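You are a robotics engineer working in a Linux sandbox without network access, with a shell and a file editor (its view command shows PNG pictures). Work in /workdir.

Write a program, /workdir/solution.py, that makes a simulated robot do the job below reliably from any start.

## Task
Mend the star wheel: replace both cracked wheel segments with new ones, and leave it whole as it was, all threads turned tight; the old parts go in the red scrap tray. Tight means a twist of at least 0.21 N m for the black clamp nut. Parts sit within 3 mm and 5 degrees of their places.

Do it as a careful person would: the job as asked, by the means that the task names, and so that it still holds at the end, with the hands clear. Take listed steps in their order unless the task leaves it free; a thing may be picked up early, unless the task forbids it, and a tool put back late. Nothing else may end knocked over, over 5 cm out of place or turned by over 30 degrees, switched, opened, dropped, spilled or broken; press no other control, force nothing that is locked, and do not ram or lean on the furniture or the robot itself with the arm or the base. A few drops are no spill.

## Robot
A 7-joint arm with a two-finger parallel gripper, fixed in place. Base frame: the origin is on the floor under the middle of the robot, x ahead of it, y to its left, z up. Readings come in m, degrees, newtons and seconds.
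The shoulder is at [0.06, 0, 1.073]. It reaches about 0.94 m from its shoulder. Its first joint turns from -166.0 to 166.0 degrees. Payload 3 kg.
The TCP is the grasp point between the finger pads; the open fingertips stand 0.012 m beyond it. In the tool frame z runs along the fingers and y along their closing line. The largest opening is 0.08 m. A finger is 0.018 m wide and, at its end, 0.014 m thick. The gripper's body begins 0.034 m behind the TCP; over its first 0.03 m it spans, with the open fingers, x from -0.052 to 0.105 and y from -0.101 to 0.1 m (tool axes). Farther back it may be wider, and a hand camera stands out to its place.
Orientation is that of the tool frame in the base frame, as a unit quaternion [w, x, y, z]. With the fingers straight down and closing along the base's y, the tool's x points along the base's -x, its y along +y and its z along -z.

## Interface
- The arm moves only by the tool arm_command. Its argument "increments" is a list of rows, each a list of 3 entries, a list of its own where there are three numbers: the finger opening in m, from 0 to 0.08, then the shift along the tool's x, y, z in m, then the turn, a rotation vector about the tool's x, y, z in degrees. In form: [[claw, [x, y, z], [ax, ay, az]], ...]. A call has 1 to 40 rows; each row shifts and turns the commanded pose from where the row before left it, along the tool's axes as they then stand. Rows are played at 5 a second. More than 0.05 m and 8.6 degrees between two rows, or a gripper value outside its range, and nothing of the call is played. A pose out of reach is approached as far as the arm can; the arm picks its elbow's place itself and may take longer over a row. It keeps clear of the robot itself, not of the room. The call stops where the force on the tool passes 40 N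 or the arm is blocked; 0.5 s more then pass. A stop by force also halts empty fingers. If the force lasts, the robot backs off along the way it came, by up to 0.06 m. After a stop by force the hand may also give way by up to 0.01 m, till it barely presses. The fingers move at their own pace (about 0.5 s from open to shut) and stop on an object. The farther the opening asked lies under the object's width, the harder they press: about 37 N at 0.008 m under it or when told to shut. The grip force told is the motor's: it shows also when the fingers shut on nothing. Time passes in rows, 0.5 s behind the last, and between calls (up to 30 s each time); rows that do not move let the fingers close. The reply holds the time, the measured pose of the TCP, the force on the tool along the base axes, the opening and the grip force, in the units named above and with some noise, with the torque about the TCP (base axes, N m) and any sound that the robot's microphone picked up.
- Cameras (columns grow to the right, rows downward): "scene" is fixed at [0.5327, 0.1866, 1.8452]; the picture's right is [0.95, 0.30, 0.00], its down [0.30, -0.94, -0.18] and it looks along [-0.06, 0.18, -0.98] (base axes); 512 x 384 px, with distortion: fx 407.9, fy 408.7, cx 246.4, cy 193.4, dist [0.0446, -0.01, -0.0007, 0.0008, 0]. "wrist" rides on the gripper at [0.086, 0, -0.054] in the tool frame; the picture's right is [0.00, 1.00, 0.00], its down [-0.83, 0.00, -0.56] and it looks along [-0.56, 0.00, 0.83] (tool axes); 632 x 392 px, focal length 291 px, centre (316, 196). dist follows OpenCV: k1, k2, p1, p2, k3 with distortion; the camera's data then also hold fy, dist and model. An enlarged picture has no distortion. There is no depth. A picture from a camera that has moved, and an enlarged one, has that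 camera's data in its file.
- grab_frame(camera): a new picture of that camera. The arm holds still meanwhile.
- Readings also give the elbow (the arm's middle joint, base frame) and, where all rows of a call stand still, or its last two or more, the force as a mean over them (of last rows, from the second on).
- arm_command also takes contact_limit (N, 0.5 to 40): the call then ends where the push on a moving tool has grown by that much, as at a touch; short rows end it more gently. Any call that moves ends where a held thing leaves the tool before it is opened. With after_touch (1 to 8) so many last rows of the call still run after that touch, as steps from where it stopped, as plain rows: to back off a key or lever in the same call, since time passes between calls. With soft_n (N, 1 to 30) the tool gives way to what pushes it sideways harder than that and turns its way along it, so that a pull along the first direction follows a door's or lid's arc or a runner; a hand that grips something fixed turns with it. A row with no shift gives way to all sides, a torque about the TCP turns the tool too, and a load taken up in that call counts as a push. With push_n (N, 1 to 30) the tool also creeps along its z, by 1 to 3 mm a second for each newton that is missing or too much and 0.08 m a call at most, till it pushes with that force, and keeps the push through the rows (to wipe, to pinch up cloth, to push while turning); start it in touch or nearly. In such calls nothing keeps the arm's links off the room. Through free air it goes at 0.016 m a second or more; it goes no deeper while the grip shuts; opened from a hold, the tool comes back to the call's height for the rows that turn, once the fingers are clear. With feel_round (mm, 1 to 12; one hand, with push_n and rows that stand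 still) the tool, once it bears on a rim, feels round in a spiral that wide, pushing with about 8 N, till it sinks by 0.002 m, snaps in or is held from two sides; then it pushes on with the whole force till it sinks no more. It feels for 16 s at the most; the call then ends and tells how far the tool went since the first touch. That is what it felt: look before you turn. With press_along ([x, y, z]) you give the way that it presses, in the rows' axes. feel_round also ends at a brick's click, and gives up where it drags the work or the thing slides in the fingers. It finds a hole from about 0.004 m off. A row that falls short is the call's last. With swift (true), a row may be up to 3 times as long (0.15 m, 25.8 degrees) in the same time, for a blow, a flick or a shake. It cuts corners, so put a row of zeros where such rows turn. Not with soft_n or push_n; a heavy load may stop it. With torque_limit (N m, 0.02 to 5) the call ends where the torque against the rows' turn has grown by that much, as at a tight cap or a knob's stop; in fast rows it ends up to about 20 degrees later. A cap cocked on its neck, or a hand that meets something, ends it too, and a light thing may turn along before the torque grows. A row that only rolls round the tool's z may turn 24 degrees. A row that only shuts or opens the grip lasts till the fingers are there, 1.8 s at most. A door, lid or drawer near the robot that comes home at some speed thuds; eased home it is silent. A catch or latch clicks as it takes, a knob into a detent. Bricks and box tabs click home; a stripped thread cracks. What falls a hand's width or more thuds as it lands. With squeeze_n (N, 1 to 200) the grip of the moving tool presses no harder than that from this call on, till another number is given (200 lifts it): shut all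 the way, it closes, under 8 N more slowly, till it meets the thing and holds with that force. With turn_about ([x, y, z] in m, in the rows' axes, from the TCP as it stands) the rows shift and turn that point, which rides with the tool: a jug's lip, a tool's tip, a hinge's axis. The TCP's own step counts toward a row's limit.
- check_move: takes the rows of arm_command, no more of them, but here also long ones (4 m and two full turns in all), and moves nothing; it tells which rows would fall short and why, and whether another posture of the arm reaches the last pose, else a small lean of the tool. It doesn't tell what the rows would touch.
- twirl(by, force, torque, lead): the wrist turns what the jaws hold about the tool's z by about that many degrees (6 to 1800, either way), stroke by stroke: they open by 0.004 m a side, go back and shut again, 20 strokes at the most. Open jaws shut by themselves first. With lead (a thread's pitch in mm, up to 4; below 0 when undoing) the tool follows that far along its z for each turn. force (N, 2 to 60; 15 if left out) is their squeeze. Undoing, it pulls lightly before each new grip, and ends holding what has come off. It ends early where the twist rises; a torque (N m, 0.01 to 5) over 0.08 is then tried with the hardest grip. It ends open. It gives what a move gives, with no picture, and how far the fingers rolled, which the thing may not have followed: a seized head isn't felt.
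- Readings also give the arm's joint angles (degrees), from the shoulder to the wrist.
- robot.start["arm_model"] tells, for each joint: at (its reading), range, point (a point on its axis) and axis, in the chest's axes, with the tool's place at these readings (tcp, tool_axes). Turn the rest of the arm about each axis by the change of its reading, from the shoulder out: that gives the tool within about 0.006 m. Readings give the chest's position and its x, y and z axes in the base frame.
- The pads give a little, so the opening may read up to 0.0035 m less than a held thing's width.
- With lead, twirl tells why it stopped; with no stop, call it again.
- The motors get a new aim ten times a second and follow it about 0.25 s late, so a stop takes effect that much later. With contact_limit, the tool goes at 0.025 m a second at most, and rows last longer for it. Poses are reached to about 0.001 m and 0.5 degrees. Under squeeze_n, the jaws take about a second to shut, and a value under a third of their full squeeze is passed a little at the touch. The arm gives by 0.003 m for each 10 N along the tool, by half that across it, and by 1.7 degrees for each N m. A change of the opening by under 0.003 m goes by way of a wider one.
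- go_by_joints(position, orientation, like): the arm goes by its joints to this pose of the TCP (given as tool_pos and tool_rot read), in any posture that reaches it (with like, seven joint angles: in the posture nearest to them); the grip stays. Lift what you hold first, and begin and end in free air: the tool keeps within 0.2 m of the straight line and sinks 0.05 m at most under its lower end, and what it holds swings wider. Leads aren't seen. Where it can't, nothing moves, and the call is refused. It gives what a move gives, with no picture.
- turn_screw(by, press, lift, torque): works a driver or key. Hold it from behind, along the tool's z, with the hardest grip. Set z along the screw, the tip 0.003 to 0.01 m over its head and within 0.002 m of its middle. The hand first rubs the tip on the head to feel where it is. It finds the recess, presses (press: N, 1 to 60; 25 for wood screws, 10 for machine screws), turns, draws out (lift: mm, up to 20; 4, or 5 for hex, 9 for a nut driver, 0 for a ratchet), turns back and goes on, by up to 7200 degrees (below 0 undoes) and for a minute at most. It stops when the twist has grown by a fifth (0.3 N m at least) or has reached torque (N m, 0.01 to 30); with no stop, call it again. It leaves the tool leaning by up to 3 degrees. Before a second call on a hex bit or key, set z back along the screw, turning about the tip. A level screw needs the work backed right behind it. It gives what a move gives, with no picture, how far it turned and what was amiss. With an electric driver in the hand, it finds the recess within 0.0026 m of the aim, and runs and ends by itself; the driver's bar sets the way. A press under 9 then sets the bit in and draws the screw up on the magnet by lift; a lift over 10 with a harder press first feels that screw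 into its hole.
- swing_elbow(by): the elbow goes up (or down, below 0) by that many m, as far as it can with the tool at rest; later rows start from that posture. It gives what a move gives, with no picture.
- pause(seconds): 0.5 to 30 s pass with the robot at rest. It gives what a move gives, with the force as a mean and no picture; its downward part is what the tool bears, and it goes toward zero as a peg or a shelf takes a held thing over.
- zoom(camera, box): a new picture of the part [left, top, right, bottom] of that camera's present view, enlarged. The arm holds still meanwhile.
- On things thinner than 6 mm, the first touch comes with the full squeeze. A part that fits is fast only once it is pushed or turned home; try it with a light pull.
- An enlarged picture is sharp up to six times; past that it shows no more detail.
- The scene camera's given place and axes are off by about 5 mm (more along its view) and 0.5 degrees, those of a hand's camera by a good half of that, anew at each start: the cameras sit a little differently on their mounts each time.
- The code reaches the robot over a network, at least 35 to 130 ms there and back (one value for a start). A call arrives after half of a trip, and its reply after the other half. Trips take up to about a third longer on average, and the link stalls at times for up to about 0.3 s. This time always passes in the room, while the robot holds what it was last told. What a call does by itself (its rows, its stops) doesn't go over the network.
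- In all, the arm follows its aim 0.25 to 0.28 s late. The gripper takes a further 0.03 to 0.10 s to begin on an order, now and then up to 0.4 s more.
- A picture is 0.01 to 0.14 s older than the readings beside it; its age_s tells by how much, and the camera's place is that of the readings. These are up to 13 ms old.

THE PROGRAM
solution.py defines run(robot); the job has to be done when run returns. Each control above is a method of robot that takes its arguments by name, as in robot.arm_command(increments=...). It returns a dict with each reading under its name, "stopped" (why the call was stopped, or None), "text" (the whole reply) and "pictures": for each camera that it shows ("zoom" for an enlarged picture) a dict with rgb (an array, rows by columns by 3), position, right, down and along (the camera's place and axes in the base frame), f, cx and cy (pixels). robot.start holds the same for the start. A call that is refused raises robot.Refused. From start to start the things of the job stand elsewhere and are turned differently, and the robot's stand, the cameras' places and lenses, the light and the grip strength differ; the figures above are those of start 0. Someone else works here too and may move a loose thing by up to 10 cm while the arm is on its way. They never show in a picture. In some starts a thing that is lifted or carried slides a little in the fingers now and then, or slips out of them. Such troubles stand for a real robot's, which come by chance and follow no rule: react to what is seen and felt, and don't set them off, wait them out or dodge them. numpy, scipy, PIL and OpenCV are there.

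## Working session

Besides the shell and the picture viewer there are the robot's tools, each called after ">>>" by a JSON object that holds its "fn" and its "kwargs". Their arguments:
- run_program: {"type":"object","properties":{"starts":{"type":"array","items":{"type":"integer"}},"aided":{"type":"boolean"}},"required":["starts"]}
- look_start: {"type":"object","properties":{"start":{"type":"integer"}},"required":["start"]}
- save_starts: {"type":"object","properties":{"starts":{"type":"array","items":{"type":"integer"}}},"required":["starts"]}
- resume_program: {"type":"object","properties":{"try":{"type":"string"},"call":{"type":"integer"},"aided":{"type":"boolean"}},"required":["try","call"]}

Start 0 reads:
clock: 0.0
tool_pos: [0.4361, 0.2125, 1.0686]
tool_rot: [0.0, 0.0, 1.0, 0.0]
contact_force: [-0.1, 0.3, -0.5]
ft_torque: [-0.02, -0.02, 0.0]
width: 0.08
grip_force: 0.1
joint angles: [27.7, -19.7, 1.7, 140.1, 0.7, 59.7, 28.9]
elbow: [0.0331, -0.0108, 1.3971]
chest position: [-0.0, -0.0001, 1.073]
chest axes: [[1.0, 0.0002, 0.0], [-0.0002, 1.0, 0.0], [0.0, 0.0, 1.0]]
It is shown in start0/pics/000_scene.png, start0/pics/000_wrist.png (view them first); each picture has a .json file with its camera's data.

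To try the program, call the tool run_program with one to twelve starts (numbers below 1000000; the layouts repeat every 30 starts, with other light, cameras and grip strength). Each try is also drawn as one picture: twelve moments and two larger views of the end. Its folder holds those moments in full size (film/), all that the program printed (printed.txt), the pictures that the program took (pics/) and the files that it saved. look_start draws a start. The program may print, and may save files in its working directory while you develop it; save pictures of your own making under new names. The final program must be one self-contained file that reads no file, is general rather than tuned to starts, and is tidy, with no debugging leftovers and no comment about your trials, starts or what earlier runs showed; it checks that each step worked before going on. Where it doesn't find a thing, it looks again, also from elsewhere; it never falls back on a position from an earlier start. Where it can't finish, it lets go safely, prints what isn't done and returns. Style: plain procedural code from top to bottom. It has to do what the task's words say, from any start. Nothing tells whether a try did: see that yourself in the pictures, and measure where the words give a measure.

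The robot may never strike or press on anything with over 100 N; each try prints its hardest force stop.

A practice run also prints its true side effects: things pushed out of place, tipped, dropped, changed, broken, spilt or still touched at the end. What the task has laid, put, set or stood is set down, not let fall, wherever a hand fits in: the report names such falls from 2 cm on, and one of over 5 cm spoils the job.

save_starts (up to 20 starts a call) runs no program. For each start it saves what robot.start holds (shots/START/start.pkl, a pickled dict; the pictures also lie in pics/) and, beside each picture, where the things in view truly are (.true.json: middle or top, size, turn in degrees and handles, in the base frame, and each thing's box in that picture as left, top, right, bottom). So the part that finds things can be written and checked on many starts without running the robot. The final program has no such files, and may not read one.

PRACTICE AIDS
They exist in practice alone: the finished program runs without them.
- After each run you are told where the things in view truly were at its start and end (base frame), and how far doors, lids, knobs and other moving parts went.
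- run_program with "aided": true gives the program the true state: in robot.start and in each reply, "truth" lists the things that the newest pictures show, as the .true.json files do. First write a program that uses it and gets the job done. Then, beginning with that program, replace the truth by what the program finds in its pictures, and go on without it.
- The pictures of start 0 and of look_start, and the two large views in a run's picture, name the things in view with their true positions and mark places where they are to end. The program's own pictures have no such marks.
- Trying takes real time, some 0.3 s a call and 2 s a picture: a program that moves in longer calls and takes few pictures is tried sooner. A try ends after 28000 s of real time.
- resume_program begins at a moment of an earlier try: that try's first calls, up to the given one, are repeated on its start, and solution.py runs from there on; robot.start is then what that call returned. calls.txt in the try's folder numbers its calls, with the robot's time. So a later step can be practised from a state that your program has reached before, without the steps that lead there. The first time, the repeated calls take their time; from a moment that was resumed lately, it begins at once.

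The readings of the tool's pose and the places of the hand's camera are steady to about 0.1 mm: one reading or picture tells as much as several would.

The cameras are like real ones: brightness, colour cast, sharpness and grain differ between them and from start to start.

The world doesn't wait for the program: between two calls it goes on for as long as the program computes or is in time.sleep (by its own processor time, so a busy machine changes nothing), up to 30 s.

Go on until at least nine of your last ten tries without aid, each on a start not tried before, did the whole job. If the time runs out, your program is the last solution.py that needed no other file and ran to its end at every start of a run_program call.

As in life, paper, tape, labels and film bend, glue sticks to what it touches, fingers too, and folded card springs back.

```bash
cd /workdir; ls -laR . | head -50; cat start0/pics/*.json
```

```text
.:
total 16
drwxr-xr-x  4 agent agent 4096 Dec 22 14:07 .
drwxr-xr-x 22 root  root  4096 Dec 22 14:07 ..
drwxr-xr-x  2 agent agent 4096 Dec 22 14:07 pics
drwxr-xr-x  3 agent agent 4096 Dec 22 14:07 start0

./pics:
total 8
drwxr-xr-x 2 agent agent 4096 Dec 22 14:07 .
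drwxr-xr-x 4 agent agent 4096 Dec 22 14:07 ..

./start0:
total 12
drwxr-xr-x 3 agent agent 4096 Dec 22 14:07 .
drwxr-xr-x 4 agent agent 4096 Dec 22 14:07 ..
drwxr-xr-x 2 agent agent 4096 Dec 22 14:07 pics

./start0/pics:
total 632
drwxr-xr-x 2 agent agent   4096 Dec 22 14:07 .
drwxr-xr-x 3 agent agent   4096 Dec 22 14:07 ..
-rw-r--r-- 1 agent agent    274 Jan  1  1970 000_scene.json
-rw-r--r-- 1 agent agent 281226 Jan  1  1970 000_scene.png
-rw-r--r-- 1 agent agent    192 Jan  1  1970 000_wrist.json
-rw-r--r-- 1 agent agent 345934 Jan  1  1970 000_wrist.png
{"position": [0.5327, 0.1866, 1.8452], "right": [0.9538, 0.3004, 0.0], "down": [0.2953, -0.9375, -0.1841], "along": [-0.0553, 0.1756, -0.9829], "f": 407.9, "cx": 246.4, "cy": 193.4, "fy": 408.7, "dist": [0.0446, -0.01, -0.0007, 0.0008, 0], "model": "radial", "age_s": 0.018}{"position": [0.3501, 0.212, 1.123], "right": [-0.0003, 1.0, 0.0009], "down": [0.826, -0.0002, 0.5635], "along": [0.5635, 0.0008, -0.826], "f": 290.6, "cx": 316.0, "cy": 196.0, "age_s": 0.043}
```

View /workdir/start0/pics/000_scene.png

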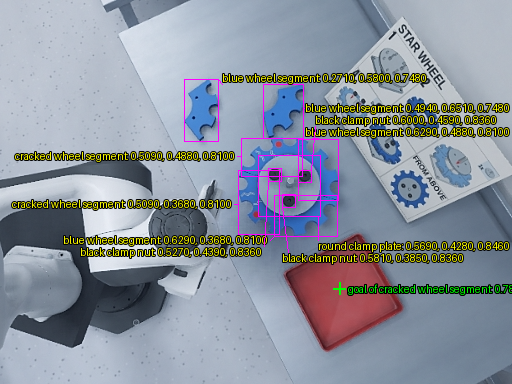

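View /workdir/start0/pics/000_wrist.png

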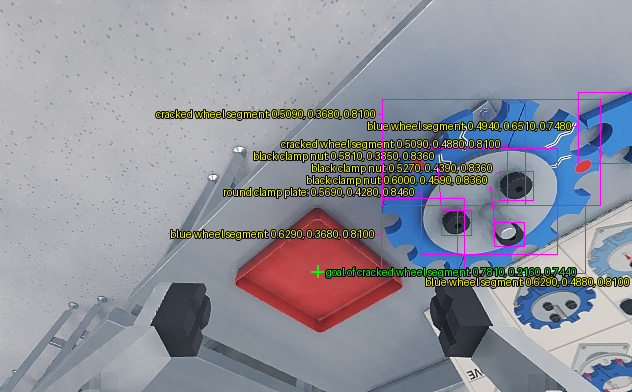

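>>> {"fn": "save_starts", "kwargs": {"starts": [0,1,2,3,4,5,6,7,8,9,10,11,12,13,14,15,16,17,18,19]}}

```text
shots/0: start.pkl, pics/000_scene.true.json, pics/000_wrist.true.json
shots/1: start.pkl, pics/000_scene.true.json, pics/000_wrist.true.json
shots/2: start.pkl, pics/000_scene.true.json, pics/000_wrist.true.json
shots/3: start.pkl, pics/000_scene.true.json, pics/000_wrist.true.json
shots/4: start.pkl, pics/000_scene.true.json, pics/000_wrist.true.json
shots/5: start.pkl, pics/000_scene.true.json, pics/000_wrist.true.json
shots/6: start.pkl, pics/000_scene.true.json, pics/000_wrist.true.json
shots/7: start.pkl, pics/000_scene.true.json, pics/000_wrist.true.json
shots/8: start.pkl, pics/000_scene.true.json, pics/000_wrist.true.json
shots/9: start.pkl, pics/000_scene.true.json, pics/000_wrist.true.json
shots/10: start.pkl, pics/000_scene.true.json, pics/000_wrist.true.json
shots/11: start.pkl, pics/000_scene.true.json, pics/000_wrist.true.json
shots/12: start.pkl, pics/000_scene.true.json, pics/000_wrist.true.json
shots/13: start.pkl, pics/000_scene.true.json, pics/000_wrist.true.json
shots/14: start.pkl, pics/000_scene.true.json, pics/000_wrist.true.json
shots/15: start.pkl, pics/000_scene.true.json, pics/000_wrist.true.json
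shots/16: start.pkl, pics/000_scene.true.json, pics/000_wrist.true.json
shots/17: start.pkl, pics/000_scene.true.json, pics/000_wrist.true.json
shots/18: start.pkl, pics/000_scene.true.json, pics/000_wrist.true.json
shots/19: start.pkl, pics/000_scene.true.json, pics/000_wrist.true.json
```

>>> {"fn": "look_start", "kwargs": {"start": 1}}

```text
clock: 0.0
tool_pos: [0.338, 0.3929, 1.1095]
tool_rot: [0.0, 0.0, 1.0, 0.0]
contact_force: [0.9, 0.5, 0.0]
ft_torque: [0.01, -0.01, 0.0]
width: 0.0797
grip_force: 0.1
joint angles: [54.6, -13.0, 0.1, 127.3, 0.0, 65.7, 54.7]
elbow: [0.0637, 0.0107, 1.3993]
chest position: [0.0001, 0.0, 1.073]
chest axes: [[1.0, 0.0002, 0.0], [-0.0002, 1.0, 0.0], [0.0, 0.0, 1.0]]
pictures: runs/002_start1/pics/000_scene.png, runs/002_start1/pics/000_wrist.png
```

```bash
cd /workdir; cat shots/0/pics/000_scene.true.json; echo; cat shots/0/pics/000_wrist.true.json; ls shots/0 shots/0/pics; python3 -c "
import pickle
d=pickle.load(open('shots/0/start.pkl','rb'))
for k,v in d.items():
    if k!='pictures': print(k,v)
for k,v in d['pictures'].items(): print(k,{a:b for a,b in v.items() if a!='rgb'})
"; nproc; free -g; python3 -V; pip list 2>/dev/null
```

```text
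{"time_s": 0.0, "things": [{"name": "blue wheel segment", "centre": [0.629, 0.488, 0.81], "size": [0.183, 0.086, 0.016], "yaw": -45.0, "tilt": 0, "foot_top_z": [0.802, 0.818], "box": [298, 139, 338, 200]}, {"name": "blue wheel segment", "centre": [0.494, 0.651, 0.748], "size": [0.183, 0.086, 0.016], "yaw": -105.0, "tilt": 0, "foot_top_z": [0.74, 0.756], "box": [263, 84, 303, 138]}, {"name": "blue wheel segment", "centre": [0.271, 0.58, 0.748], "size": [0.183, 0.086, 0.016], "yaw": -80.0, "tilt": 0, "foot_top_z": [0.74, 0.756], "box": [184, 79, 218, 141]}, {"name": "blue wheel segment", "centre": [0.629, 0.368, 0.81], "size": [0.183, 0.086, 0.016], "yaw": -135.0, "tilt": 0, "foot_top_z": [0.802, 0.818], "box": [274, 195, 337, 236]}, {"name": "round clamp plate", "centre": [0.569, 0.428, 0.846], "size": [0.155, 0.155, 0.056], "yaw": -45.0, "tilt": 0, "foot_top_z": [0.818, 0.874], "box": [258, 155, 320, 216]}, {"name": "black clamp nut", "centre": [0.6, 0.459, 0.836], "size": [0.03, 0.03, 0.02], "yaw": -45.0, "tilt": 0, "foot_top_z": [0.826, 0.846], "box": [298, 170, 311, 182]}, {"name": "black clamp nut", "centre": [0.527, 0.439, 0.836], "size": [0.03, 0.03, 0.02], "yaw": -45.0, "tilt": 0, "foot_top_z": [0.826, 0.846], "box": [268, 168, 281, 181]}, {"name": "black clamp nut", "centre": [0.581, 0.385, 0.836], "size": [0.03, 0.03, 0.02], "yaw": -45.0, "tilt": 0, "foot_top_z": [0.826, 0.846], "box": [282, 194, 295, 207]}, {"name": "cracked wheel segment", "centre": [0.509, 0.488, 0.81], "size": [0.183, 0.086, 0.016], "yaw": 45.0, "tilt": 0, "foot_top_z": [0.802, 0.818], "box": [241, 138, 302, 176]}, {"name": "cracked wheel segment", "centre": [0.509, 0.368, 0.81], "size": [0.183, 0.086, 0.016], "yaw": 135.0, "tilt": 0, "foot_top_z": [0.802, 0.818], "box": [238, 170, 279, 234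]}, {"name": "red scrap tray", "top": [0.781, 0.216, 0.744], "size": [0.208, 0.218], "yaw": -45.0}]}
{"time_s": 0.0, "things": [{"name": "blue wheel segment", "centre": [0.629, 0.488, 0.81], "size": [0.183, 0.086, 0.016], "yaw": -45.0, "tilt": 0, "foot_top_z": [0.802, 0.818], "box": [457, 205, 585, 273]}, {"name": "blue wheel segment", "centre": [0.494, 0.651, 0.748], "size": [0.183, 0.086, 0.016], "yaw": -105.0, "tilt": 0, "foot_top_z": [0.74, 0.756], "box": [578, 92, 632, 163]}, {"name": "blue wheel segment", "centre": [0.271, 0.58, 0.748], "size": [0.183, 0.086, 0.016], "yaw": -80.0, "tilt": 0, "foot_top_z": [0.74, 0.756]}, {"name": "blue wheel segment", "centre": [0.629, 0.368, 0.81], "size": [0.183, 0.086, 0.016], "yaw": -135.0, "tilt": 0, "foot_top_z": [0.802, 0.818], "box": [381, 198, 464, 273]}, {"name": "round clamp plate", "centre": [0.569, 0.428, 0.846], "size": [0.155, 0.155, 0.056], "yaw": -45.0, "tilt": 0, "foot_top_z": [0.818, 0.874], "box": [421, 148, 557, 254]}, {"name": "black clamp nut", "centre": [0.6, 0.459, 0.836], "size": [0.03, 0.03, 0.02], "yaw": -45.0, "tilt": 0, "foot_top_z": [0.826, 0.846], "box": [494, 222, 524, 246]}, {"name": "black clamp nut", "centre": [0.527, 0.439, 0.836], "size": [0.03, 0.03, 0.02], "yaw": -45.0, "tilt": 0, "foot_top_z": [0.826, 0.846], "box": [499, 171, 533, 200]}, {"name": "black clamp nut", "centre": [0.581, 0.385, 0.836], "size": [0.03, 0.03, 0.02], "yaw": -45.0, "tilt": 0, "foot_top_z": [0.826, 0.846], "box": [441, 210, 471, 235]}, {"name": "cracked wheel segment", "centre": [0.509, 0.488, 0.81], "size": [0.183, 0.086, 0.016], "yaw": 45.0, "tilt": 0, "foot_top_z": [0.802, 0.818], "box": [507, 99, 600, 205]}, {"name": "cracked wheel segment", "centre": [0.509, 0.368, 0.81], "size": [0.183, 0.086, 0.016], "yaw": 135.0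, "tilt": 0, "foot_top_z": [0.802, 0.818], "box": [382, 99, 525, 205]}, {"name": "red scrap tray", "top": [0.781, 0.216, 0.744], "size": [0.208, 0.218], "yaw": -45.0}]}shots/0:
pics
start.pkl

shots/0/pics:
000_scene.json
000_scene.png
000_scene.true.json
000_wrist.json
000_wrist.png
000_wrist.true.json
stopped None
text clock: 0.0
tool_pos: [0.4361, 0.2125, 1.0686]
tool_rot: [0.0, 0.0, 1.0, 0.0]
contact_force: [-0.1, 0.3, -0.5]
ft_torque: [-0.02, -0.02, 0.0]
width: 0.08
grip_force: 0.1
joint angles: [27.7, -19.7, 1.7, 140.1, 0.7, 59.7, 28.9]
elbow: [0.0331, -0.0108, 1.3971]
chest position: [-0.0, -0.0001, 1.073]
chest axes: [[1.0, 0.0002, 0.0], [-0.0002, 1.0, 0.0], [0.0, 0.0, 1.0]]
clock 0.0
tool_pos [0.4361, 0.2125, 1.0686]
tool_rot [0.0, 0.0, 1.0, 0.0]
contact_force [-0.1, 0.3, -0.5]
ft_torque [-0.02, -0.02, 0.0]
width 0.08
grip_force 0.1
joint angles [27.7, -19.7, 1.7, 140.1, 0.7, 59.7, 28.9]
elbow [0.0331, -0.0108, 1.3971]
chest position [-0.0, -0.0001, 1.073]
chest axes [[1.0, 0.0002, 0.0], [-0.0002, 1.0, 0.0], [0.0, 0.0, 1.0]]
arm_model {'at': [27.66, -19.74, 1.68, 140.08, 0.66, 59.67, 28.89], 'range': [[-164.0, 164.0], [-99.0, 99.0], [-164.0, 164.0], [6.0, 174.0], [-164.0, 164.0], [-33.0, 179.0], [-209.0, 119.0]], 'point': [[0.06, 0.0, 0.0], [0.06, 0.0, 0.0], [-0.0345, -0.0495, 0.2974], [0.0331, -0.0114, 0.3253], [0.3592, 0.1698, 0.2025], [0.3592, 0.1698, 0.2025], [0.4362, 0.2123, 0.0955]], 'axis': [[0.0, 0.0, 1.0], [-0.4642, 0.8857, 0.0], [-0.2992, -0.1568, 0.9412], [-0.4884, 0.8726, -0.0099], [0.7555, 0.4172, -0.5052], [-0.4834, 0.8754, 0.0], [-0.0002, -0.0001, -1.0]], 'slides': [False, False, False, False, False, False, False], 'tcp': [0.4362, 0.2123, -0.0045], 'tool_axes': [[-1.0, -0.0002, 0.0002], [-0.0002, 1.0, -0.0001], [-0.0002, -0.0001, -1.0]]}
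scene {'position': array([0.5327, 0.1866, 1.8452]), 'right': array([0.9538, 0.3004, 0.    ]), 'down': array([ 0.2953, -0.9375, -0.1841]), 'along': array([-0.0553,  0.1756, -0.9829]), 'f': 407.9, 'cx': 246.4, 'cy': 193.4, 'fy': 408.7, 'dist': array([ 0.0446, -0.01  , -0.0007,  0.0008,  0.    ]), 'model': 'radial', 'age_s': 0.018}
wrist {'position': array([0.3501, 0.212 , 1.123 ]), 'right': array([-3.e-04,  1.e+00,  9.e-04]), 'down': array([ 8.260e-01, -2.000e-04,  5.635e-01]), 'along': array([ 5.635e-01,  8.000e-04, -8.260e-01]), 'f': 290.6, 'cx': 316.0, 'cy': 196.0, 'age_s': 0.043}
2
               total        used        free      shared  buff/cache   available
Mem:               3           0           3           0           0           3
Swap:              0           0           0
Python 3.13.15
```

View /workdir/runs/002_start1/pics/000_scene.png

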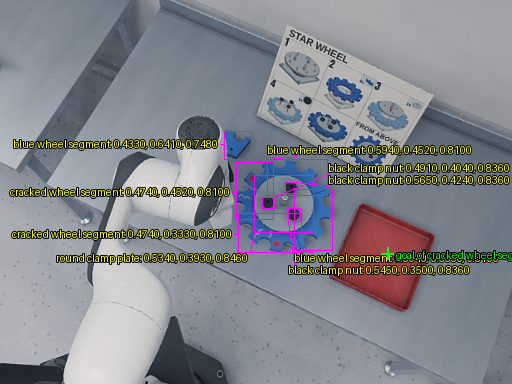

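```bash
cd /workdir; mkdir -p dev; cat > dev/mont.py <<'E'
import pickle, numpy as np, cv2, json
ims=[]
for s in range(20):
    d=pickle.load(open(f'shots/{s}/start.pkl','rb'))
    im=d['pictures']['scene']['rgb'].copy()
    cv2.putText(im,str(s),(5,25),0,1,(255,255,0),2)
    ims.append(im)
    print(s,im.shape,d['pictures']['wrist']['rgb'].shape,d['tool_pos'],d['tool_rot'],d['joint angles'],d['chest position'],d['pictures']['scene']['position'],d['pictures']['scene']['f'],d['pictures']['wrist']['f'])
for k in range(2):
    sub=ims[k*10:k*10+10]+[np.zeros_like(ims[0])]*2
    M=np.vstack([np.hstack(sub[r*4:r*4+4]) for r in range(3)])
    cv2.imwrite(f'dev/mont{k}.png',M[...,::-1])
for s in range(20):
    t=json.load(open(f'shots/{s}/pics/000_scene.true.json'))
    print(s)
    for x in t['things']:
        print('   ',x['name'],x.get('centre',x.get('top')),x['size'],x['yaw'])
E
python3 dev/mont.py
```

```text
0 (384, 512, 3) (392, 632, 3) [0.4361, 0.2125, 1.0686] [0.0, 0.0, 1.0, 0.0] [27.7, -19.7, 1.7, 140.1, 0.7, 59.7, 28.9] [-0.0, -0.0001, 1.073] [0.5327 0.1866 1.8452] 407.9 290.6
1 (384, 512, 3) (392, 632, 3) [0.338, 0.3929, 1.1095] [0.0, 0.0, 1.0, 0.0] [54.6, -13.0, 0.1, 127.3, 0.0, 65.7, 54.7] [0.0001, 0.0, 1.073] [0.2756 0.0139 2.1681] 523.4 290.6
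2 (384, 512, 3) (392, 632, 3) [0.3437, 0.4417, 1.0662] [0.0, 0.0, 1.0, 0.0] [57.1, -3.5, 0.2, 123.4, 0.0, 60.1, 57.3] [-0.0, -0.0001, 1.073] [ 0.3329 -0.4166  1.9672] 523.4 290.6
3 (384, 512, 3) (392, 632, 3) [0.3945, 0.1141, 1.1] [0.0, 0.0, 1.0, 0.0] [17.4, -36.5, 1.3, 148.7, 0.8, 67.8, 18.1] [-0.0, 0.0001, 1.0729] [0.1062 0.2521 2.1445] 523.4 290.6
4 (384, 512, 3) (392, 632, 3) [0.4194, -0.0409, 1.1275] [0.0, 0.0, 1.0, 0.0] [-3.9, -35.5, -2.2, 144.0, -1.3, 71.5, -5.3] [-0.0, -0.0002, 1.0731] [0.3699 0.1143 1.8663] 504.7 290.6
5 (384, 512, 3) (392, 632, 3) [0.4447, 0.1787, 1.1107] [0.0, 0.0, 1.0, 0.0] [24.8, -23.2, 0.2, 136.9, 0.1, 66.4, 24.9] [-0.0001, 0.0, 1.0731] [0.1814 0.2907 1.8642] 425.0 290.6
6 (384, 512, 3) (392, 632, 3) [0.3917, 0.1237, 1.1035] [0.0, 0.0, 1.0, 0.0] [18.8, -36.5, 1.4, 148.2, 0.9, 68.3, 19.6] [-0.0002, 0.0, 1.073] [ 0.2427 -0.2788  1.7988] 503.3 290.6
7 (384, 512, 3) (392, 632, 3) [0.5334, -0.0732, 1.1296] [0.0, 0.0, 1.0, 0.0] [-6.3, -14.1, -2.3, 125.4, -0.6, 68.7, -8.3] [-0.0002, -0.0002, 1.0731] [ 0.4698 -0.1527  2.1957] 523.4 290.6
8 (384, 512, 3) (392, 632, 3) [0.3386, 0.3966, 1.1437] [0.0, 0.0, 1.0, 0.0] [54.0, -13.4, 0.9, 122.7, 0.2, 70.7, 54.7] [-0.0, 0.0, 1.0729] [ 0.3699 -0.0869  1.8162] 523.4 290.6
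9 (384, 512, 3) (392, 632, 3) [0.393, 0.2844, 1.0786] [0.0, 0.0, 1.0, 0.0] [38.1, -19.3, 2.2, 138.1, 0.8, 61.2, 39.8] [-0.0001, -0.0001, 1.0729] [0.5059 0.109  1.8298] 436.6 290.6
10 (384, 512, 3) (392, 632, 3) [0.4229, 0.0715, 1.1447] [0.0, 0.0, 1.0, 0.0] [8.2, -34.3, 2.4, 140.6, 1.4, 73.7, 9.8] [0.0, 0.0, 1.073] [0.32   0.1987 1.8821] 469.5 290.6
11 (384, 512, 3) (392, 632, 3) [0.3946, -0.2823, 1.0511] [0.0, 0.0, 1.0, 0.0] [8.4, -25.4, -45.8, 140.0, -20.8, 60.0, -23.7] [0.0001, -0.0, 1.0729] [0.2793 0.3128 1.8383] 362.2 290.6
12 (384, 512, 3) (392, 632, 3) [0.2665, 0.4182, 1.057] [0.0, 0.0, 1.0, 0.0] [63.1, -13.0, 0.6, 135.2, 0.1, 57.7, 63.6] [-0.0003, 0.0001, 1.0731] [ 0.3091 -0.0686  2.2403] 523.4 290.6
13 (384, 512, 3) (392, 632, 3) [0.3461, 0.4401, 1.0808] [0.0, 0.0, 1.0, 0.0] [56.7, -4.3, 0.3, 122.1, 0.0, 62.1, 57.0] [0.0001, -0.0001, 1.073] [0.3782 0.2392 1.8651] 449.2 290.6
14 (384, 512, 3) (392, 632, 3) [0.0888, 0.4729, 1.1183] [0.0, 0.0, 1.0, 0.0] [68.1, -15.3, 17.0, 127.5, 4.8, 67.2, 82.6] [-0.0002, 0.0, 1.073] [ 0.6234 -0.161   1.7313] 395.5 290.6
15 (384, 512, 3) (392, 632, 3) [0.3093, 0.427, 1.118] [0.0, 0.0, 1.0, 0.0] [58.1, -11.0, 1.5, 123.9, 0.3, 67.1, 59.5] [-0.0, 0.0001, 1.0733] [ 0.3592 -0.0669  1.8456] 499.2 290.6
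16 (384, 512, 3) (392, 632, 3) [0.1767, 0.3624, 1.1109] [0.0, 0.0, 1.0, 0.0] [71.3, -31.4, 0.8, 143.5, 0.4, 67.9, 71.7] [0.0001, -0.0, 1.073] [0.1186 0.2049 2.2145] 523.4 290.6
17 (384, 512, 3) (392, 632, 3) [0.0833, 0.4767, 1.0677] [0.0, 0.0, 1.0, 0.0] [64.3, -12.5, 21.9, 132.2, 5.4, 59.6, 83.0] [0.0001, -0.0001, 1.073] [0.3766 0.3337 1.8811] 473.3 290.6
18 (384, 512, 3) (392, 632, 3) [0.2448, 0.3747, 1.0527] [0.0, 0.0, 1.0, 0.0] [62.9, -21.3, 0.8, 143.9, 0.3, 57.4, 63.5] [0.0001, -0.0, 1.0731] [0.4134 0.0056 1.8274] 501.6 290.6
19 (384, 512, 3) (392, 632, 3) [0.293, 0.4771, 1.1111] [0.0, 0.0, 1.0, 0.0] [62.0, -4.5, 1.9, 117.8, 0.2, 66.7, 63.8] [-0.0001, 0.0, 1.073] [ 0.3967 -0.1419  1.7211] 476.2 290.6
0
    blue wheel segment [0.629, 0.488, 0.81] [0.183, 0.086, 0.016] -45.0
    blue wheel segment [0.494, 0.651, 0.748] [0.183, 0.086, 0.016] -105.0
    blue wheel segment [0.271, 0.58, 0.748] [0.183, 0.086, 0.016] -80.0
    blue wheel segment [0.629, 0.368, 0.81] [0.183, 0.086, 0.016] -135.0
    round clamp plate [0.569, 0.428, 0.846] [0.155, 0.155, 0.056] -45.0
    black clamp nut [0.6, 0.459, 0.836] [0.03, 0.03, 0.02] -45.0
    black clamp nut [0.527, 0.439, 0.836] [0.03, 0.03, 0.02] -45.0
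    black clamp nut [0.581, 0.385, 0.836] [0.03, 0.03, 0.02] -45.0
    cracked wheel segment [0.509, 0.488, 0.81] [0.183, 0.086, 0.016] 45.0
    cracked wheel segment [0.509, 0.368, 0.81] [0.183, 0.086, 0.016] 135.0
    red scrap tray [0.781, 0.216, 0.744] [0.208, 0.218] -45.0
1
    blue wheel segment [0.594, 0.452, 0.81] [0.183, 0.086, 0.016] -45.0
    blue wheel segment [0.433, 0.641, 0.748] [0.183, 0.086, 0.016] -11.0
    blue wheel segment [0.203, 0.565, 0.748] [0.183, 0.086, 0.016] -54.0
    blue wheel segment [0.594, 0.333, 0.81] [0.183, 0.086, 0.016] -135.0
    round clamp plate [0.534, 0.393, 0.846] [0.155, 0.155, 0.056] -45.0
    black clamp nut [0.565, 0.424, 0.836] [0.03, 0.03, 0.02] -45.0
    black clamp nut [0.491, 0.404, 0.836] [0.03, 0.03, 0.02] -45.0
    black clamp nut [0.545, 0.35, 0.836] [0.03, 0.03, 0.02] -45.0
    cracked wheel segment [0.474, 0.452, 0.81] [0.183, 0.086, 0.016] 45.0
    cracked wheel segment [0.474, 0.333, 0.81] [0.183, 0.086, 0.016] 135.0
    red scrap tray [0.746, 0.18, 0.744] [0.208, 0.218] -45.0
2
    blue wheel segment [0.594, 0.452, 0.81] [0.183, 0.086, 0.016] -45.0
    blue wheel segment [0.45, 0.493, 0.748] [0.183, 0.086, 0.016] -153.0
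    blue wheel segment [0.18, 0.633, 0.748] [0.183, 0.086, 0.016] -75.0
    blue wheel segment [0.594, 0.333, 0.81] [0.183, 0.086, 0.016] -135.0
    round clamp plate [0.534, 0.392, 0.846] [0.155, 0.155, 0.056] -45.0
    black clamp nut [0.565, 0.424, 0.836] [0.03, 0.03, 0.02] -45.0
    black clamp nut [0.491, 0.404, 0.836] [0.03, 0.03, 0.02] -45.0
    black clamp nut [0.545, 0.35, 0.836] [0.03, 0.03, 0.02] -45.0
    cracked wheel segment [0.474, 0.452, 0.81] [0.183, 0.086, 0.016] 45.0
    cracked wheel segment [0.474, 0.333, 0.81] [0.183, 0.086, 0.016] 135.0
    red scrap tray [0.746, 0.18, 0.744] [0.208, 0.218] -45.0
3
    blue wheel segment [0.664, 0.452, 0.81] [0.183, 0.086, 0.016] -45.0
    blue wheel segment [0.454, 0.601, 0.748] [0.183, 0.086, 0.016] 132.0
    blue wheel segment [0.289, 0.555, 0.748] [0.183, 0.086, 0.016] -67.0
    blue wheel segment [0.664, 0.333, 0.81] [0.183, 0.086, 0.016] -135.0
    round clamp plate [0.605, 0.392, 0.846] [0.155, 0.155, 0.056] -45.0
    black clamp nut [0.636, 0.424, 0.836] [0.03, 0.03, 0.02] -45.0
    black clamp nut [0.562, 0.404, 0.836] [0.03, 0.03, 0.02] -45.0
    black clamp nut [0.616, 0.35, 0.836] [0.03, 0.03, 0.02] -45.0
    cracked wheel segment [0.545, 0.452, 0.81] [0.183, 0.086, 0.016] 45.0
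    cracked wheel segment [0.545, 0.333, 0.81] [0.183, 0.086, 0.016] 135.0
    red scrap tray [0.817, 0.18, 0.744] [0.208, 0.218] -45.0
4
    blue wheel segment [0.558, 0.417, 0.81] [0.183, 0.086, 0.016] -45.0
    blue wheel segment [0.388, 0.613, 0.748] [0.183, 0.086, 0.016] -112.0
    blue wheel segment [0.294, 0.436, 0.748] [0.183, 0.086, 0.016] -30.0
    blue wheel segment [0.558, 0.297, 0.81] [0.183, 0.086, 0.016] -135.0
    round clamp plate [0.498, 0.357, 0.846] [0.155, 0.155, 0.056] -45.0
    black clamp nut [0.53, 0.388, 0.836] [0.03, 0.03, 0.02] -45.0
    black clamp nut [0.456, 0.369, 0.836] [0.03, 0.03, 0.02] -45.0
    black clamp nut [0.51, 0.315, 0.836] [0.03, 0.03, 0.02] -45.0
    cracked wheel segment [0.439, 0.417, 0.81] [0.183, 0.086, 0.016] 45.0
    cracked wheel segment [0.439, 0.297, 0.81] [0.183, 0.086, 0.016] 135.0
    red scrap tray [0.711, 0.145, 0.744] [0.208, 0.218] -45.0
5
    blue wheel segment [0.523, 0.382, 0.81] [0.183, 0.086, 0.016] -45.0
    blue wheel segment [0.248, 0.607, 0.748] [0.183, 0.086, 0.016] -148.0
    blue wheel segment [0.293, 0.429, 0.748] [0.183, 0.086, 0.016] 49.0
    blue wheel segment [0.523, 0.262, 0.81] [0.183, 0.086, 0.016] -135.0
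    round clamp plate [0.463, 0.322, 0.846] [0.155, 0.155, 0.056] -45.0
    black clamp nut [0.494, 0.353, 0.836] [0.03, 0.03, 0.02] -45.0
    black clamp nut [0.421, 0.333, 0.836] [0.03, 0.03, 0.02] -45.0
    black clamp nut [0.474, 0.279, 0.836] [0.03, 0.03, 0.02] -45.0
    cracked wheel segment [0.403, 0.382, 0.81] [0.183, 0.086, 0.016] 45.0
    cracked wheel segment [0.403, 0.262, 0.81] [0.183, 0.086, 0.016] 135.0
    red scrap tray [0.675, 0.11, 0.744] [0.208, 0.218] -45.0
    red scrap tray [0.675, 0.11, 0.757] [0.22, 0.23, 0.035] -45.0
6
    blue wheel segment [0.64, -0.05, 0.81] [0.183, 0.086, 0.016] -90.0
    blue wheel segment [0.581, 0.167, 0.748] [0.183, 0.086, 0.016] -92.0
    blue wheel segment [0.433, 0.242, 0.748] [0.183, 0.086, 0.016] 122.0
    blue wheel segment [0.555, -0.135, 0.81] [0.183, 0.086, 0.016] 180.0
    round clamp plate [0.555, -0.05, 0.846] [0.155, 0.155, 0.056] -90.0
    black clamp nut [0.599, -0.05, 0.836] [0.03, 0.03, 0.02] -90.0
    black clamp nut [0.533, -0.012, 0.836] [0.03, 0.03, 0.02] -90.0
    black clamp nut [0.533, -0.088, 0.836] [0.03, 0.03, 0.02] -90.0
    cracked wheel segment [0.555, 0.035, 0.81] [0.183, 0.086, 0.016] 0.0
    cracked wheel segment [0.47, -0.05, 0.81] [0.183, 0.086, 0.016] 90.0
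    red scrap tray [0.555, -0.35, 0.744] [0.208, 0.218] -90.0
7
    blue wheel segment [0.629, 0.417, 0.81] [0.183, 0.086, 0.016] -45.0
    blue wheel segment [0.435, 0.703, 0.748] [0.183, 0.086, 0.016] -63.0
    blue wheel segment [0.31, 0.507, 0.748] [0.183, 0.086, 0.016] -85.0
    blue wheel segment [0.629, 0.297, 0.81] [0.183, 0.086, 0.016] -135.0
    round clamp plate [0.569, 0.357, 0.846] [0.155, 0.155, 0.056] -45.0
    black clamp nut [0.6, 0.388, 0.836] [0.03, 0.03, 0.02] -45.0
    black clamp nut [0.527, 0.369, 0.836] [0.03, 0.03, 0.02] -45.0
    black clamp nut [0.581, 0.315, 0.836] [0.03, 0.03, 0.02] -45.0
    cracked wheel segment [0.509, 0.417, 0.81] [0.183, 0.086, 0.016] 45.0
    cracked wheel segment [0.509, 0.297, 0.81] [0.183, 0.086, 0.016] 135.0
    red scrap tray [0.781, 0.145, 0.744] [0.208, 0.218] -45.0
8
    blue wheel segment [0.487, 0.346, 0.81] [0.183, 0.086, 0.016] -45.0
    blue wheel segment [0.337, 0.531, 0.748] [0.183, 0.086, 0.016] 158.0
    blue wheel segment [0.19, 0.424, 0.748] [0.183, 0.086, 0.016] -31.0
    blue wheel segment [0.488, 0.227, 0.81] [0.183, 0.086, 0.016] -135.0
    round clamp plate [0.428, 0.286, 0.846] [0.155, 0.155, 0.056] -45.0
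    black clamp nut [0.459, 0.318, 0.836] [0.03, 0.03, 0.02] -45.0
    black clamp nut [0.385, 0.298, 0.836] [0.03, 0.03, 0.02] -45.0
    black clamp nut [0.439, 0.244, 0.836] [0.03, 0.03, 0.02] -45.0
    cracked wheel segment [0.368, 0.346, 0.81] [0.183, 0.086, 0.016] 45.0
    cracked wheel segment [0.368, 0.227, 0.81] [0.183, 0.086, 0.016] 135.0
    red scrap tray [0.64, 0.074, 0.744] [0.208, 0.218] -45.0
9
    blue wheel segment [0.558, 0.417, 0.81] [0.183, 0.086, 0.016] -45.0
    blue wheel segment [0.285, 0.556, 0.748] [0.183, 0.086, 0.016] -116.0
    blue wheel segment [0.586, 0.469, 0.748] [0.183, 0.086, 0.016] -59.0
    blue wheel segment [0.558, 0.297, 0.81] [0.183, 0.086, 0.016] -135.0
    round clamp plate [0.499, 0.357, 0.846] [0.155, 0.155, 0.056] -45.0
    black clamp nut [0.53, 0.388, 0.836] [0.03, 0.03, 0.02] -45.0
    black clamp nut [0.456, 0.368, 0.836] [0.03, 0.03, 0.02] -45.0
    black clamp nut [0.51, 0.315, 0.836] [0.03, 0.03, 0.02] -45.0
    cracked wheel segment [0.439, 0.417, 0.81] [0.183, 0.086, 0.016] 45.0
    cracked wheel segment [0.439, 0.297, 0.81] [0.183, 0.086, 0.016] 135.0
    red scrap tray [0.711, 0.145, 0.744] [0.208, 0.218] -45.0
10
    blue wheel segment [0.488, 0.488, 0.81] [0.183, 0.086, 0.016] -45.0
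    blue wheel segment [0.205, 0.684, 0.748] [0.183, 0.086, 0.016] -73.0
    blue wheel segment [0.075, 0.569, 0.748] [0.183, 0.086, 0.016] 115.0
    blue wheel segment [0.488, 0.368, 0.81] [0.183, 0.086, 0.016] -135.0
    round clamp plate [0.428, 0.428, 0.846] [0.155, 0.155, 0.056] -45.0
    black clamp nut [0.459, 0.459, 0.836] [0.03, 0.03, 0.02] -45.0
    black clamp nut [0.385, 0.439, 0.836] [0.03, 0.03, 0.02] -45.0
    black clamp nut [0.439, 0.385, 0.836] [0.03, 0.03, 0.02] -45.0
    cracked wheel segment [0.368, 0.488, 0.81] [0.183, 0.086, 0.016] 45.0
    cracked wheel segment [0.368, 0.368, 0.81] [0.183, 0.086, 0.016] 135.0
    red scrap tray [0.64, 0.216, 0.744] [0.208, 0.218] -45.0
11
    blue wheel segment [0.59, 0.0, 0.81] [0.183, 0.086, 0.016] -90.0
    blue wheel segment [0.773, 0.267, 0.748] [0.183, 0.086, 0.016] 160.0
    blue wheel segment [0.486, 0.385, 0.748] [0.183, 0.086, 0.016] 12.0
    blue wheel segment [0.505, -0.085, 0.81] [0.183, 0.086, 0.016] 180.0
    round clamp plate [0.505, 0.0, 0.846] [0.155, 0.155, 0.056] -90.0
    black clamp nut [0.549, 0.0, 0.836] [0.03, 0.03, 0.02] -90.0
    black clamp nut [0.483, 0.038, 0.836] [0.03, 0.03, 0.02] -90.0
    black clamp nut [0.483, -0.038, 0.836] [0.03, 0.03, 0.02] -90.0
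    cracked wheel segment [0.505, 0.085, 0.81] [0.183, 0.086, 0.016] 0.0
    cracked wheel segment [0.42, 0.0, 0.81] [0.183, 0.086, 0.016] 90.0
    red scrap tray [0.505, -0.3, 0.744] [0.208, 0.218] -90.0
    red scrap tray [0.505, -0.3, 0.757] [0.22, 0.23, 0.035] -90.0
12
    blue wheel segment [0.452, 0.452, 0.81] [0.183, 0.086, 0.016] -45.0
    blue wheel segment [0.201, 0.794, 0.748] [0.183, 0.086, 0.016] -77.0
    blue wheel segment [0.26, 0.501, 0.748] [0.183, 0.086, 0.016] 59.0
    blue wheel segment [0.452, 0.333, 0.81] [0.183, 0.086, 0.016] -135.0
    round clamp plate [0.392, 0.393, 0.846] [0.155, 0.155, 0.056] -45.0
    black clamp nut [0.423, 0.424, 0.836] [0.03, 0.03, 0.02] -45.0
    black clamp nut [0.35, 0.404, 0.836] [0.03, 0.03, 0.02] -45.0
    black clamp nut [0.404, 0.35, 0.836] [0.03, 0.03, 0.02] -45.0
    cracked wheel segment [0.333, 0.452, 0.81] [0.183, 0.086, 0.016] 45.0
    cracked wheel segment [0.333, 0.333, 0.81] [0.183, 0.086, 0.016] 135.0
    red scrap tray [0.605, 0.18, 0.744] [0.208, 0.218] -45.0
13
    blue wheel segment [0.523, 0.523, 0.81] [0.183, 0.086, 0.016] -45.0
    blue wheel segment [0.427, 0.675, 0.748] [0.183, 0.086, 0.016] -82.0
    blue wheel segment [0.133, 0.644, 0.748] [0.183, 0.086, 0.016] 157.0
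    blue wheel segment [0.523, 0.403, 0.81] [0.183, 0.086, 0.016] -135.0
    round clamp plate [0.463, 0.463, 0.846] [0.155, 0.155, 0.056] -45.0
    black clamp nut [0.494, 0.494, 0.836] [0.03, 0.03, 0.02] -45.0
    black clamp nut [0.421, 0.475, 0.836] [0.03, 0.03, 0.02] -45.0
    black clamp nut [0.475, 0.421, 0.836] [0.03, 0.03, 0.02] -45.0
    cracked wheel segment [0.403, 0.523, 0.81] [0.183, 0.086, 0.016] 45.0
    cracked wheel segment [0.403, 0.403, 0.81] [0.183, 0.086, 0.016] 135.0
    red scrap tray [0.675, 0.251, 0.744] [0.208, 0.218] -45.0
14
    blue wheel segment [0.488, 0.417, 0.81] [0.183, 0.086, 0.016] -45.0
    blue wheel segment [0.246, 0.382, 0.748] [0.183, 0.086, 0.016] 105.0
    blue wheel segment [0.118, 0.671, 0.748] [0.183, 0.086, 0.016] 4.0
    blue wheel segment [0.488, 0.297, 0.81] [0.183, 0.086, 0.016] -135.0
    round clamp plate [0.428, 0.357, 0.846] [0.155, 0.155, 0.056] -45.0
    black clamp nut [0.459, 0.388, 0.836] [0.03, 0.03, 0.02] -45.0
    black clamp nut [0.385, 0.368, 0.836] [0.03, 0.03, 0.02] -45.0
    black clamp nut [0.439, 0.315, 0.836] [0.03, 0.03, 0.02] -45.0
    cracked wheel segment [0.368, 0.417, 0.81] [0.183, 0.086, 0.016] 45.0
    cracked wheel segment [0.368, 0.297, 0.81] [0.183, 0.086, 0.016] 135.0
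    red scrap tray [0.64, 0.145, 0.744] [0.208, 0.218] -45.0
15
    blue wheel segment [0.452, 0.381, 0.81] [0.183, 0.086, 0.016] -45.0
    blue wheel segment [0.297, 0.629, 0.748] [0.183, 0.086, 0.016] 152.0
    blue wheel segment [0.215, 0.427, 0.748] [0.183, 0.086, 0.016] -126.0
    blue wheel segment [0.452, 0.262, 0.81] [0.183, 0.086, 0.016] -135.0
    round clamp plate [0.392, 0.322, 0.846] [0.155, 0.155, 0.056] -45.0
    black clamp nut [0.424, 0.353, 0.836] [0.03, 0.03, 0.02] -45.0
    black clamp nut [0.35, 0.333, 0.836] [0.03, 0.03, 0.02] -45.0
    black clamp nut [0.404, 0.279, 0.836] [0.03, 0.03, 0.02] -45.0
    cracked wheel segment [0.333, 0.381, 0.81] [0.183, 0.086, 0.016] 45.0
    cracked wheel segment [0.333, 0.262, 0.81] [0.183, 0.086, 0.016] 135.0
    red scrap tray [0.605, 0.11, 0.744] [0.208, 0.218] -45.0
16
    blue wheel segment [0.452, 0.523, 0.81] [0.183, 0.086, 0.016] -45.0
    blue wheel segment [0.232, 0.768, 0.748] [0.183, 0.086, 0.016] 126.0
    blue wheel segment [0.154, 0.559, 0.748] [0.183, 0.086, 0.016] 177.0
    blue wheel segment [0.452, 0.403, 0.81] [0.183, 0.086, 0.016] -135.0
    round clamp plate [0.392, 0.463, 0.846] [0.155, 0.155, 0.056] -45.0
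    black clamp nut [0.423, 0.494, 0.836] [0.03, 0.03, 0.02] -45.0
    black clamp nut [0.35, 0.475, 0.836] [0.03, 0.03, 0.02] -45.0
    black clamp nut [0.404, 0.421, 0.836] [0.03, 0.03, 0.02] -45.0
    cracked wheel segment [0.333, 0.523, 0.81] [0.183, 0.086, 0.016] 45.0
    cracked wheel segment [0.333, 0.403, 0.81] [0.183, 0.086, 0.016] 135.0
    red scrap tray [0.605, 0.251, 0.744] [0.208, 0.218] -45.0
17
    blue wheel segment [0.594, 0.523, 0.81] [0.183, 0.086, 0.016] -45.0
    blue wheel segment [0.469, 0.628, 0.748] [0.183, 0.086, 0.016] -138.0
    blue wheel segment [0.265, 0.739, 0.748] [0.183, 0.086, 0.016] 29.0
    blue wheel segment [0.594, 0.403, 0.81] [0.183, 0.086, 0.016] -135.0
    round clamp plate [0.534, 0.463, 0.846] [0.155, 0.155, 0.056] -45.0
    black clamp nut [0.565, 0.494, 0.836] [0.03, 0.03, 0.02] -45.0
    black clamp nut [0.491, 0.475, 0.836] [0.03, 0.03, 0.02] -45.0
    black clamp nut [0.545, 0.421, 0.836] [0.03, 0.03, 0.02] -45.0
    cracked wheel segment [0.474, 0.523, 0.81] [0.183, 0.086, 0.016] 45.0
    cracked wheel segment [0.474, 0.403, 0.81] [0.183, 0.086, 0.016] 135.0
    red scrap tray [0.746, 0.251, 0.744] [0.208, 0.218] -45.0
18
    blue wheel segment [0.558, 0.417, 0.81] [0.183, 0.086, 0.016] -45.0
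    blue wheel segment [0.467, 0.643, 0.748] [0.183, 0.086, 0.016] -116.0
    blue wheel segment [0.276, 0.502, 0.748] [0.183, 0.086, 0.016] 103.0
    blue wheel segment [0.558, 0.297, 0.81] [0.183, 0.086, 0.016] -135.0
    round clamp plate [0.498, 0.357, 0.846] [0.155, 0.155, 0.056] -45.0
    black clamp nut [0.53, 0.388, 0.836] [0.03, 0.03, 0.02] -45.0
    black clamp nut [0.456, 0.369, 0.836] [0.03, 0.03, 0.02] -45.0
    black clamp nut [0.51, 0.315, 0.836] [0.03, 0.03, 0.02] -45.0
    cracked wheel segment [0.439, 0.417, 0.81] [0.183, 0.086, 0.016] 45.0
    cracked wheel segment [0.439, 0.297, 0.81] [0.183, 0.086, 0.016] 135.0
    red scrap tray [0.711, 0.145, 0.744] [0.208, 0.218] -45.0
19
    blue wheel segment [0.417, 0.488, 0.81] [0.183, 0.086, 0.016] -45.0
    blue wheel segment [0.158, 0.698, 0.748] [0.183, 0.086, 0.016] 114.0
    blue wheel segment [-0.009, 0.623, 0.748] [0.183, 0.086, 0.016] 119.0
    blue wheel segment [0.417, 0.368, 0.81] [0.183, 0.086, 0.016] -135.0
    round clamp plate [0.357, 0.428, 0.846] [0.155, 0.155, 0.056] -45.0
    black clamp nut [0.388, 0.459, 0.836] [0.03, 0.03, 0.02] -45.0
    black clamp nut [0.315, 0.439, 0.836] [0.03, 0.03, 0.02] -45.0
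    black clamp nut [0.368, 0.385, 0.836] [0.03, 0.03, 0.02] -45.0
    cracked wheel segment [0.297, 0.488, 0.81] [0.183, 0.086, 0.016] 45.0
    cracked wheel segment [0.297, 0.368, 0.81] [0.183, 0.086, 0.016] 135.0
    red scrap tray [0.569, 0.216, 0.744] [0.208, 0.218] -45.0
    leaflet [0.574, 0.596, 0.873] [0.42, 0.193, 0.265] -51.0
```

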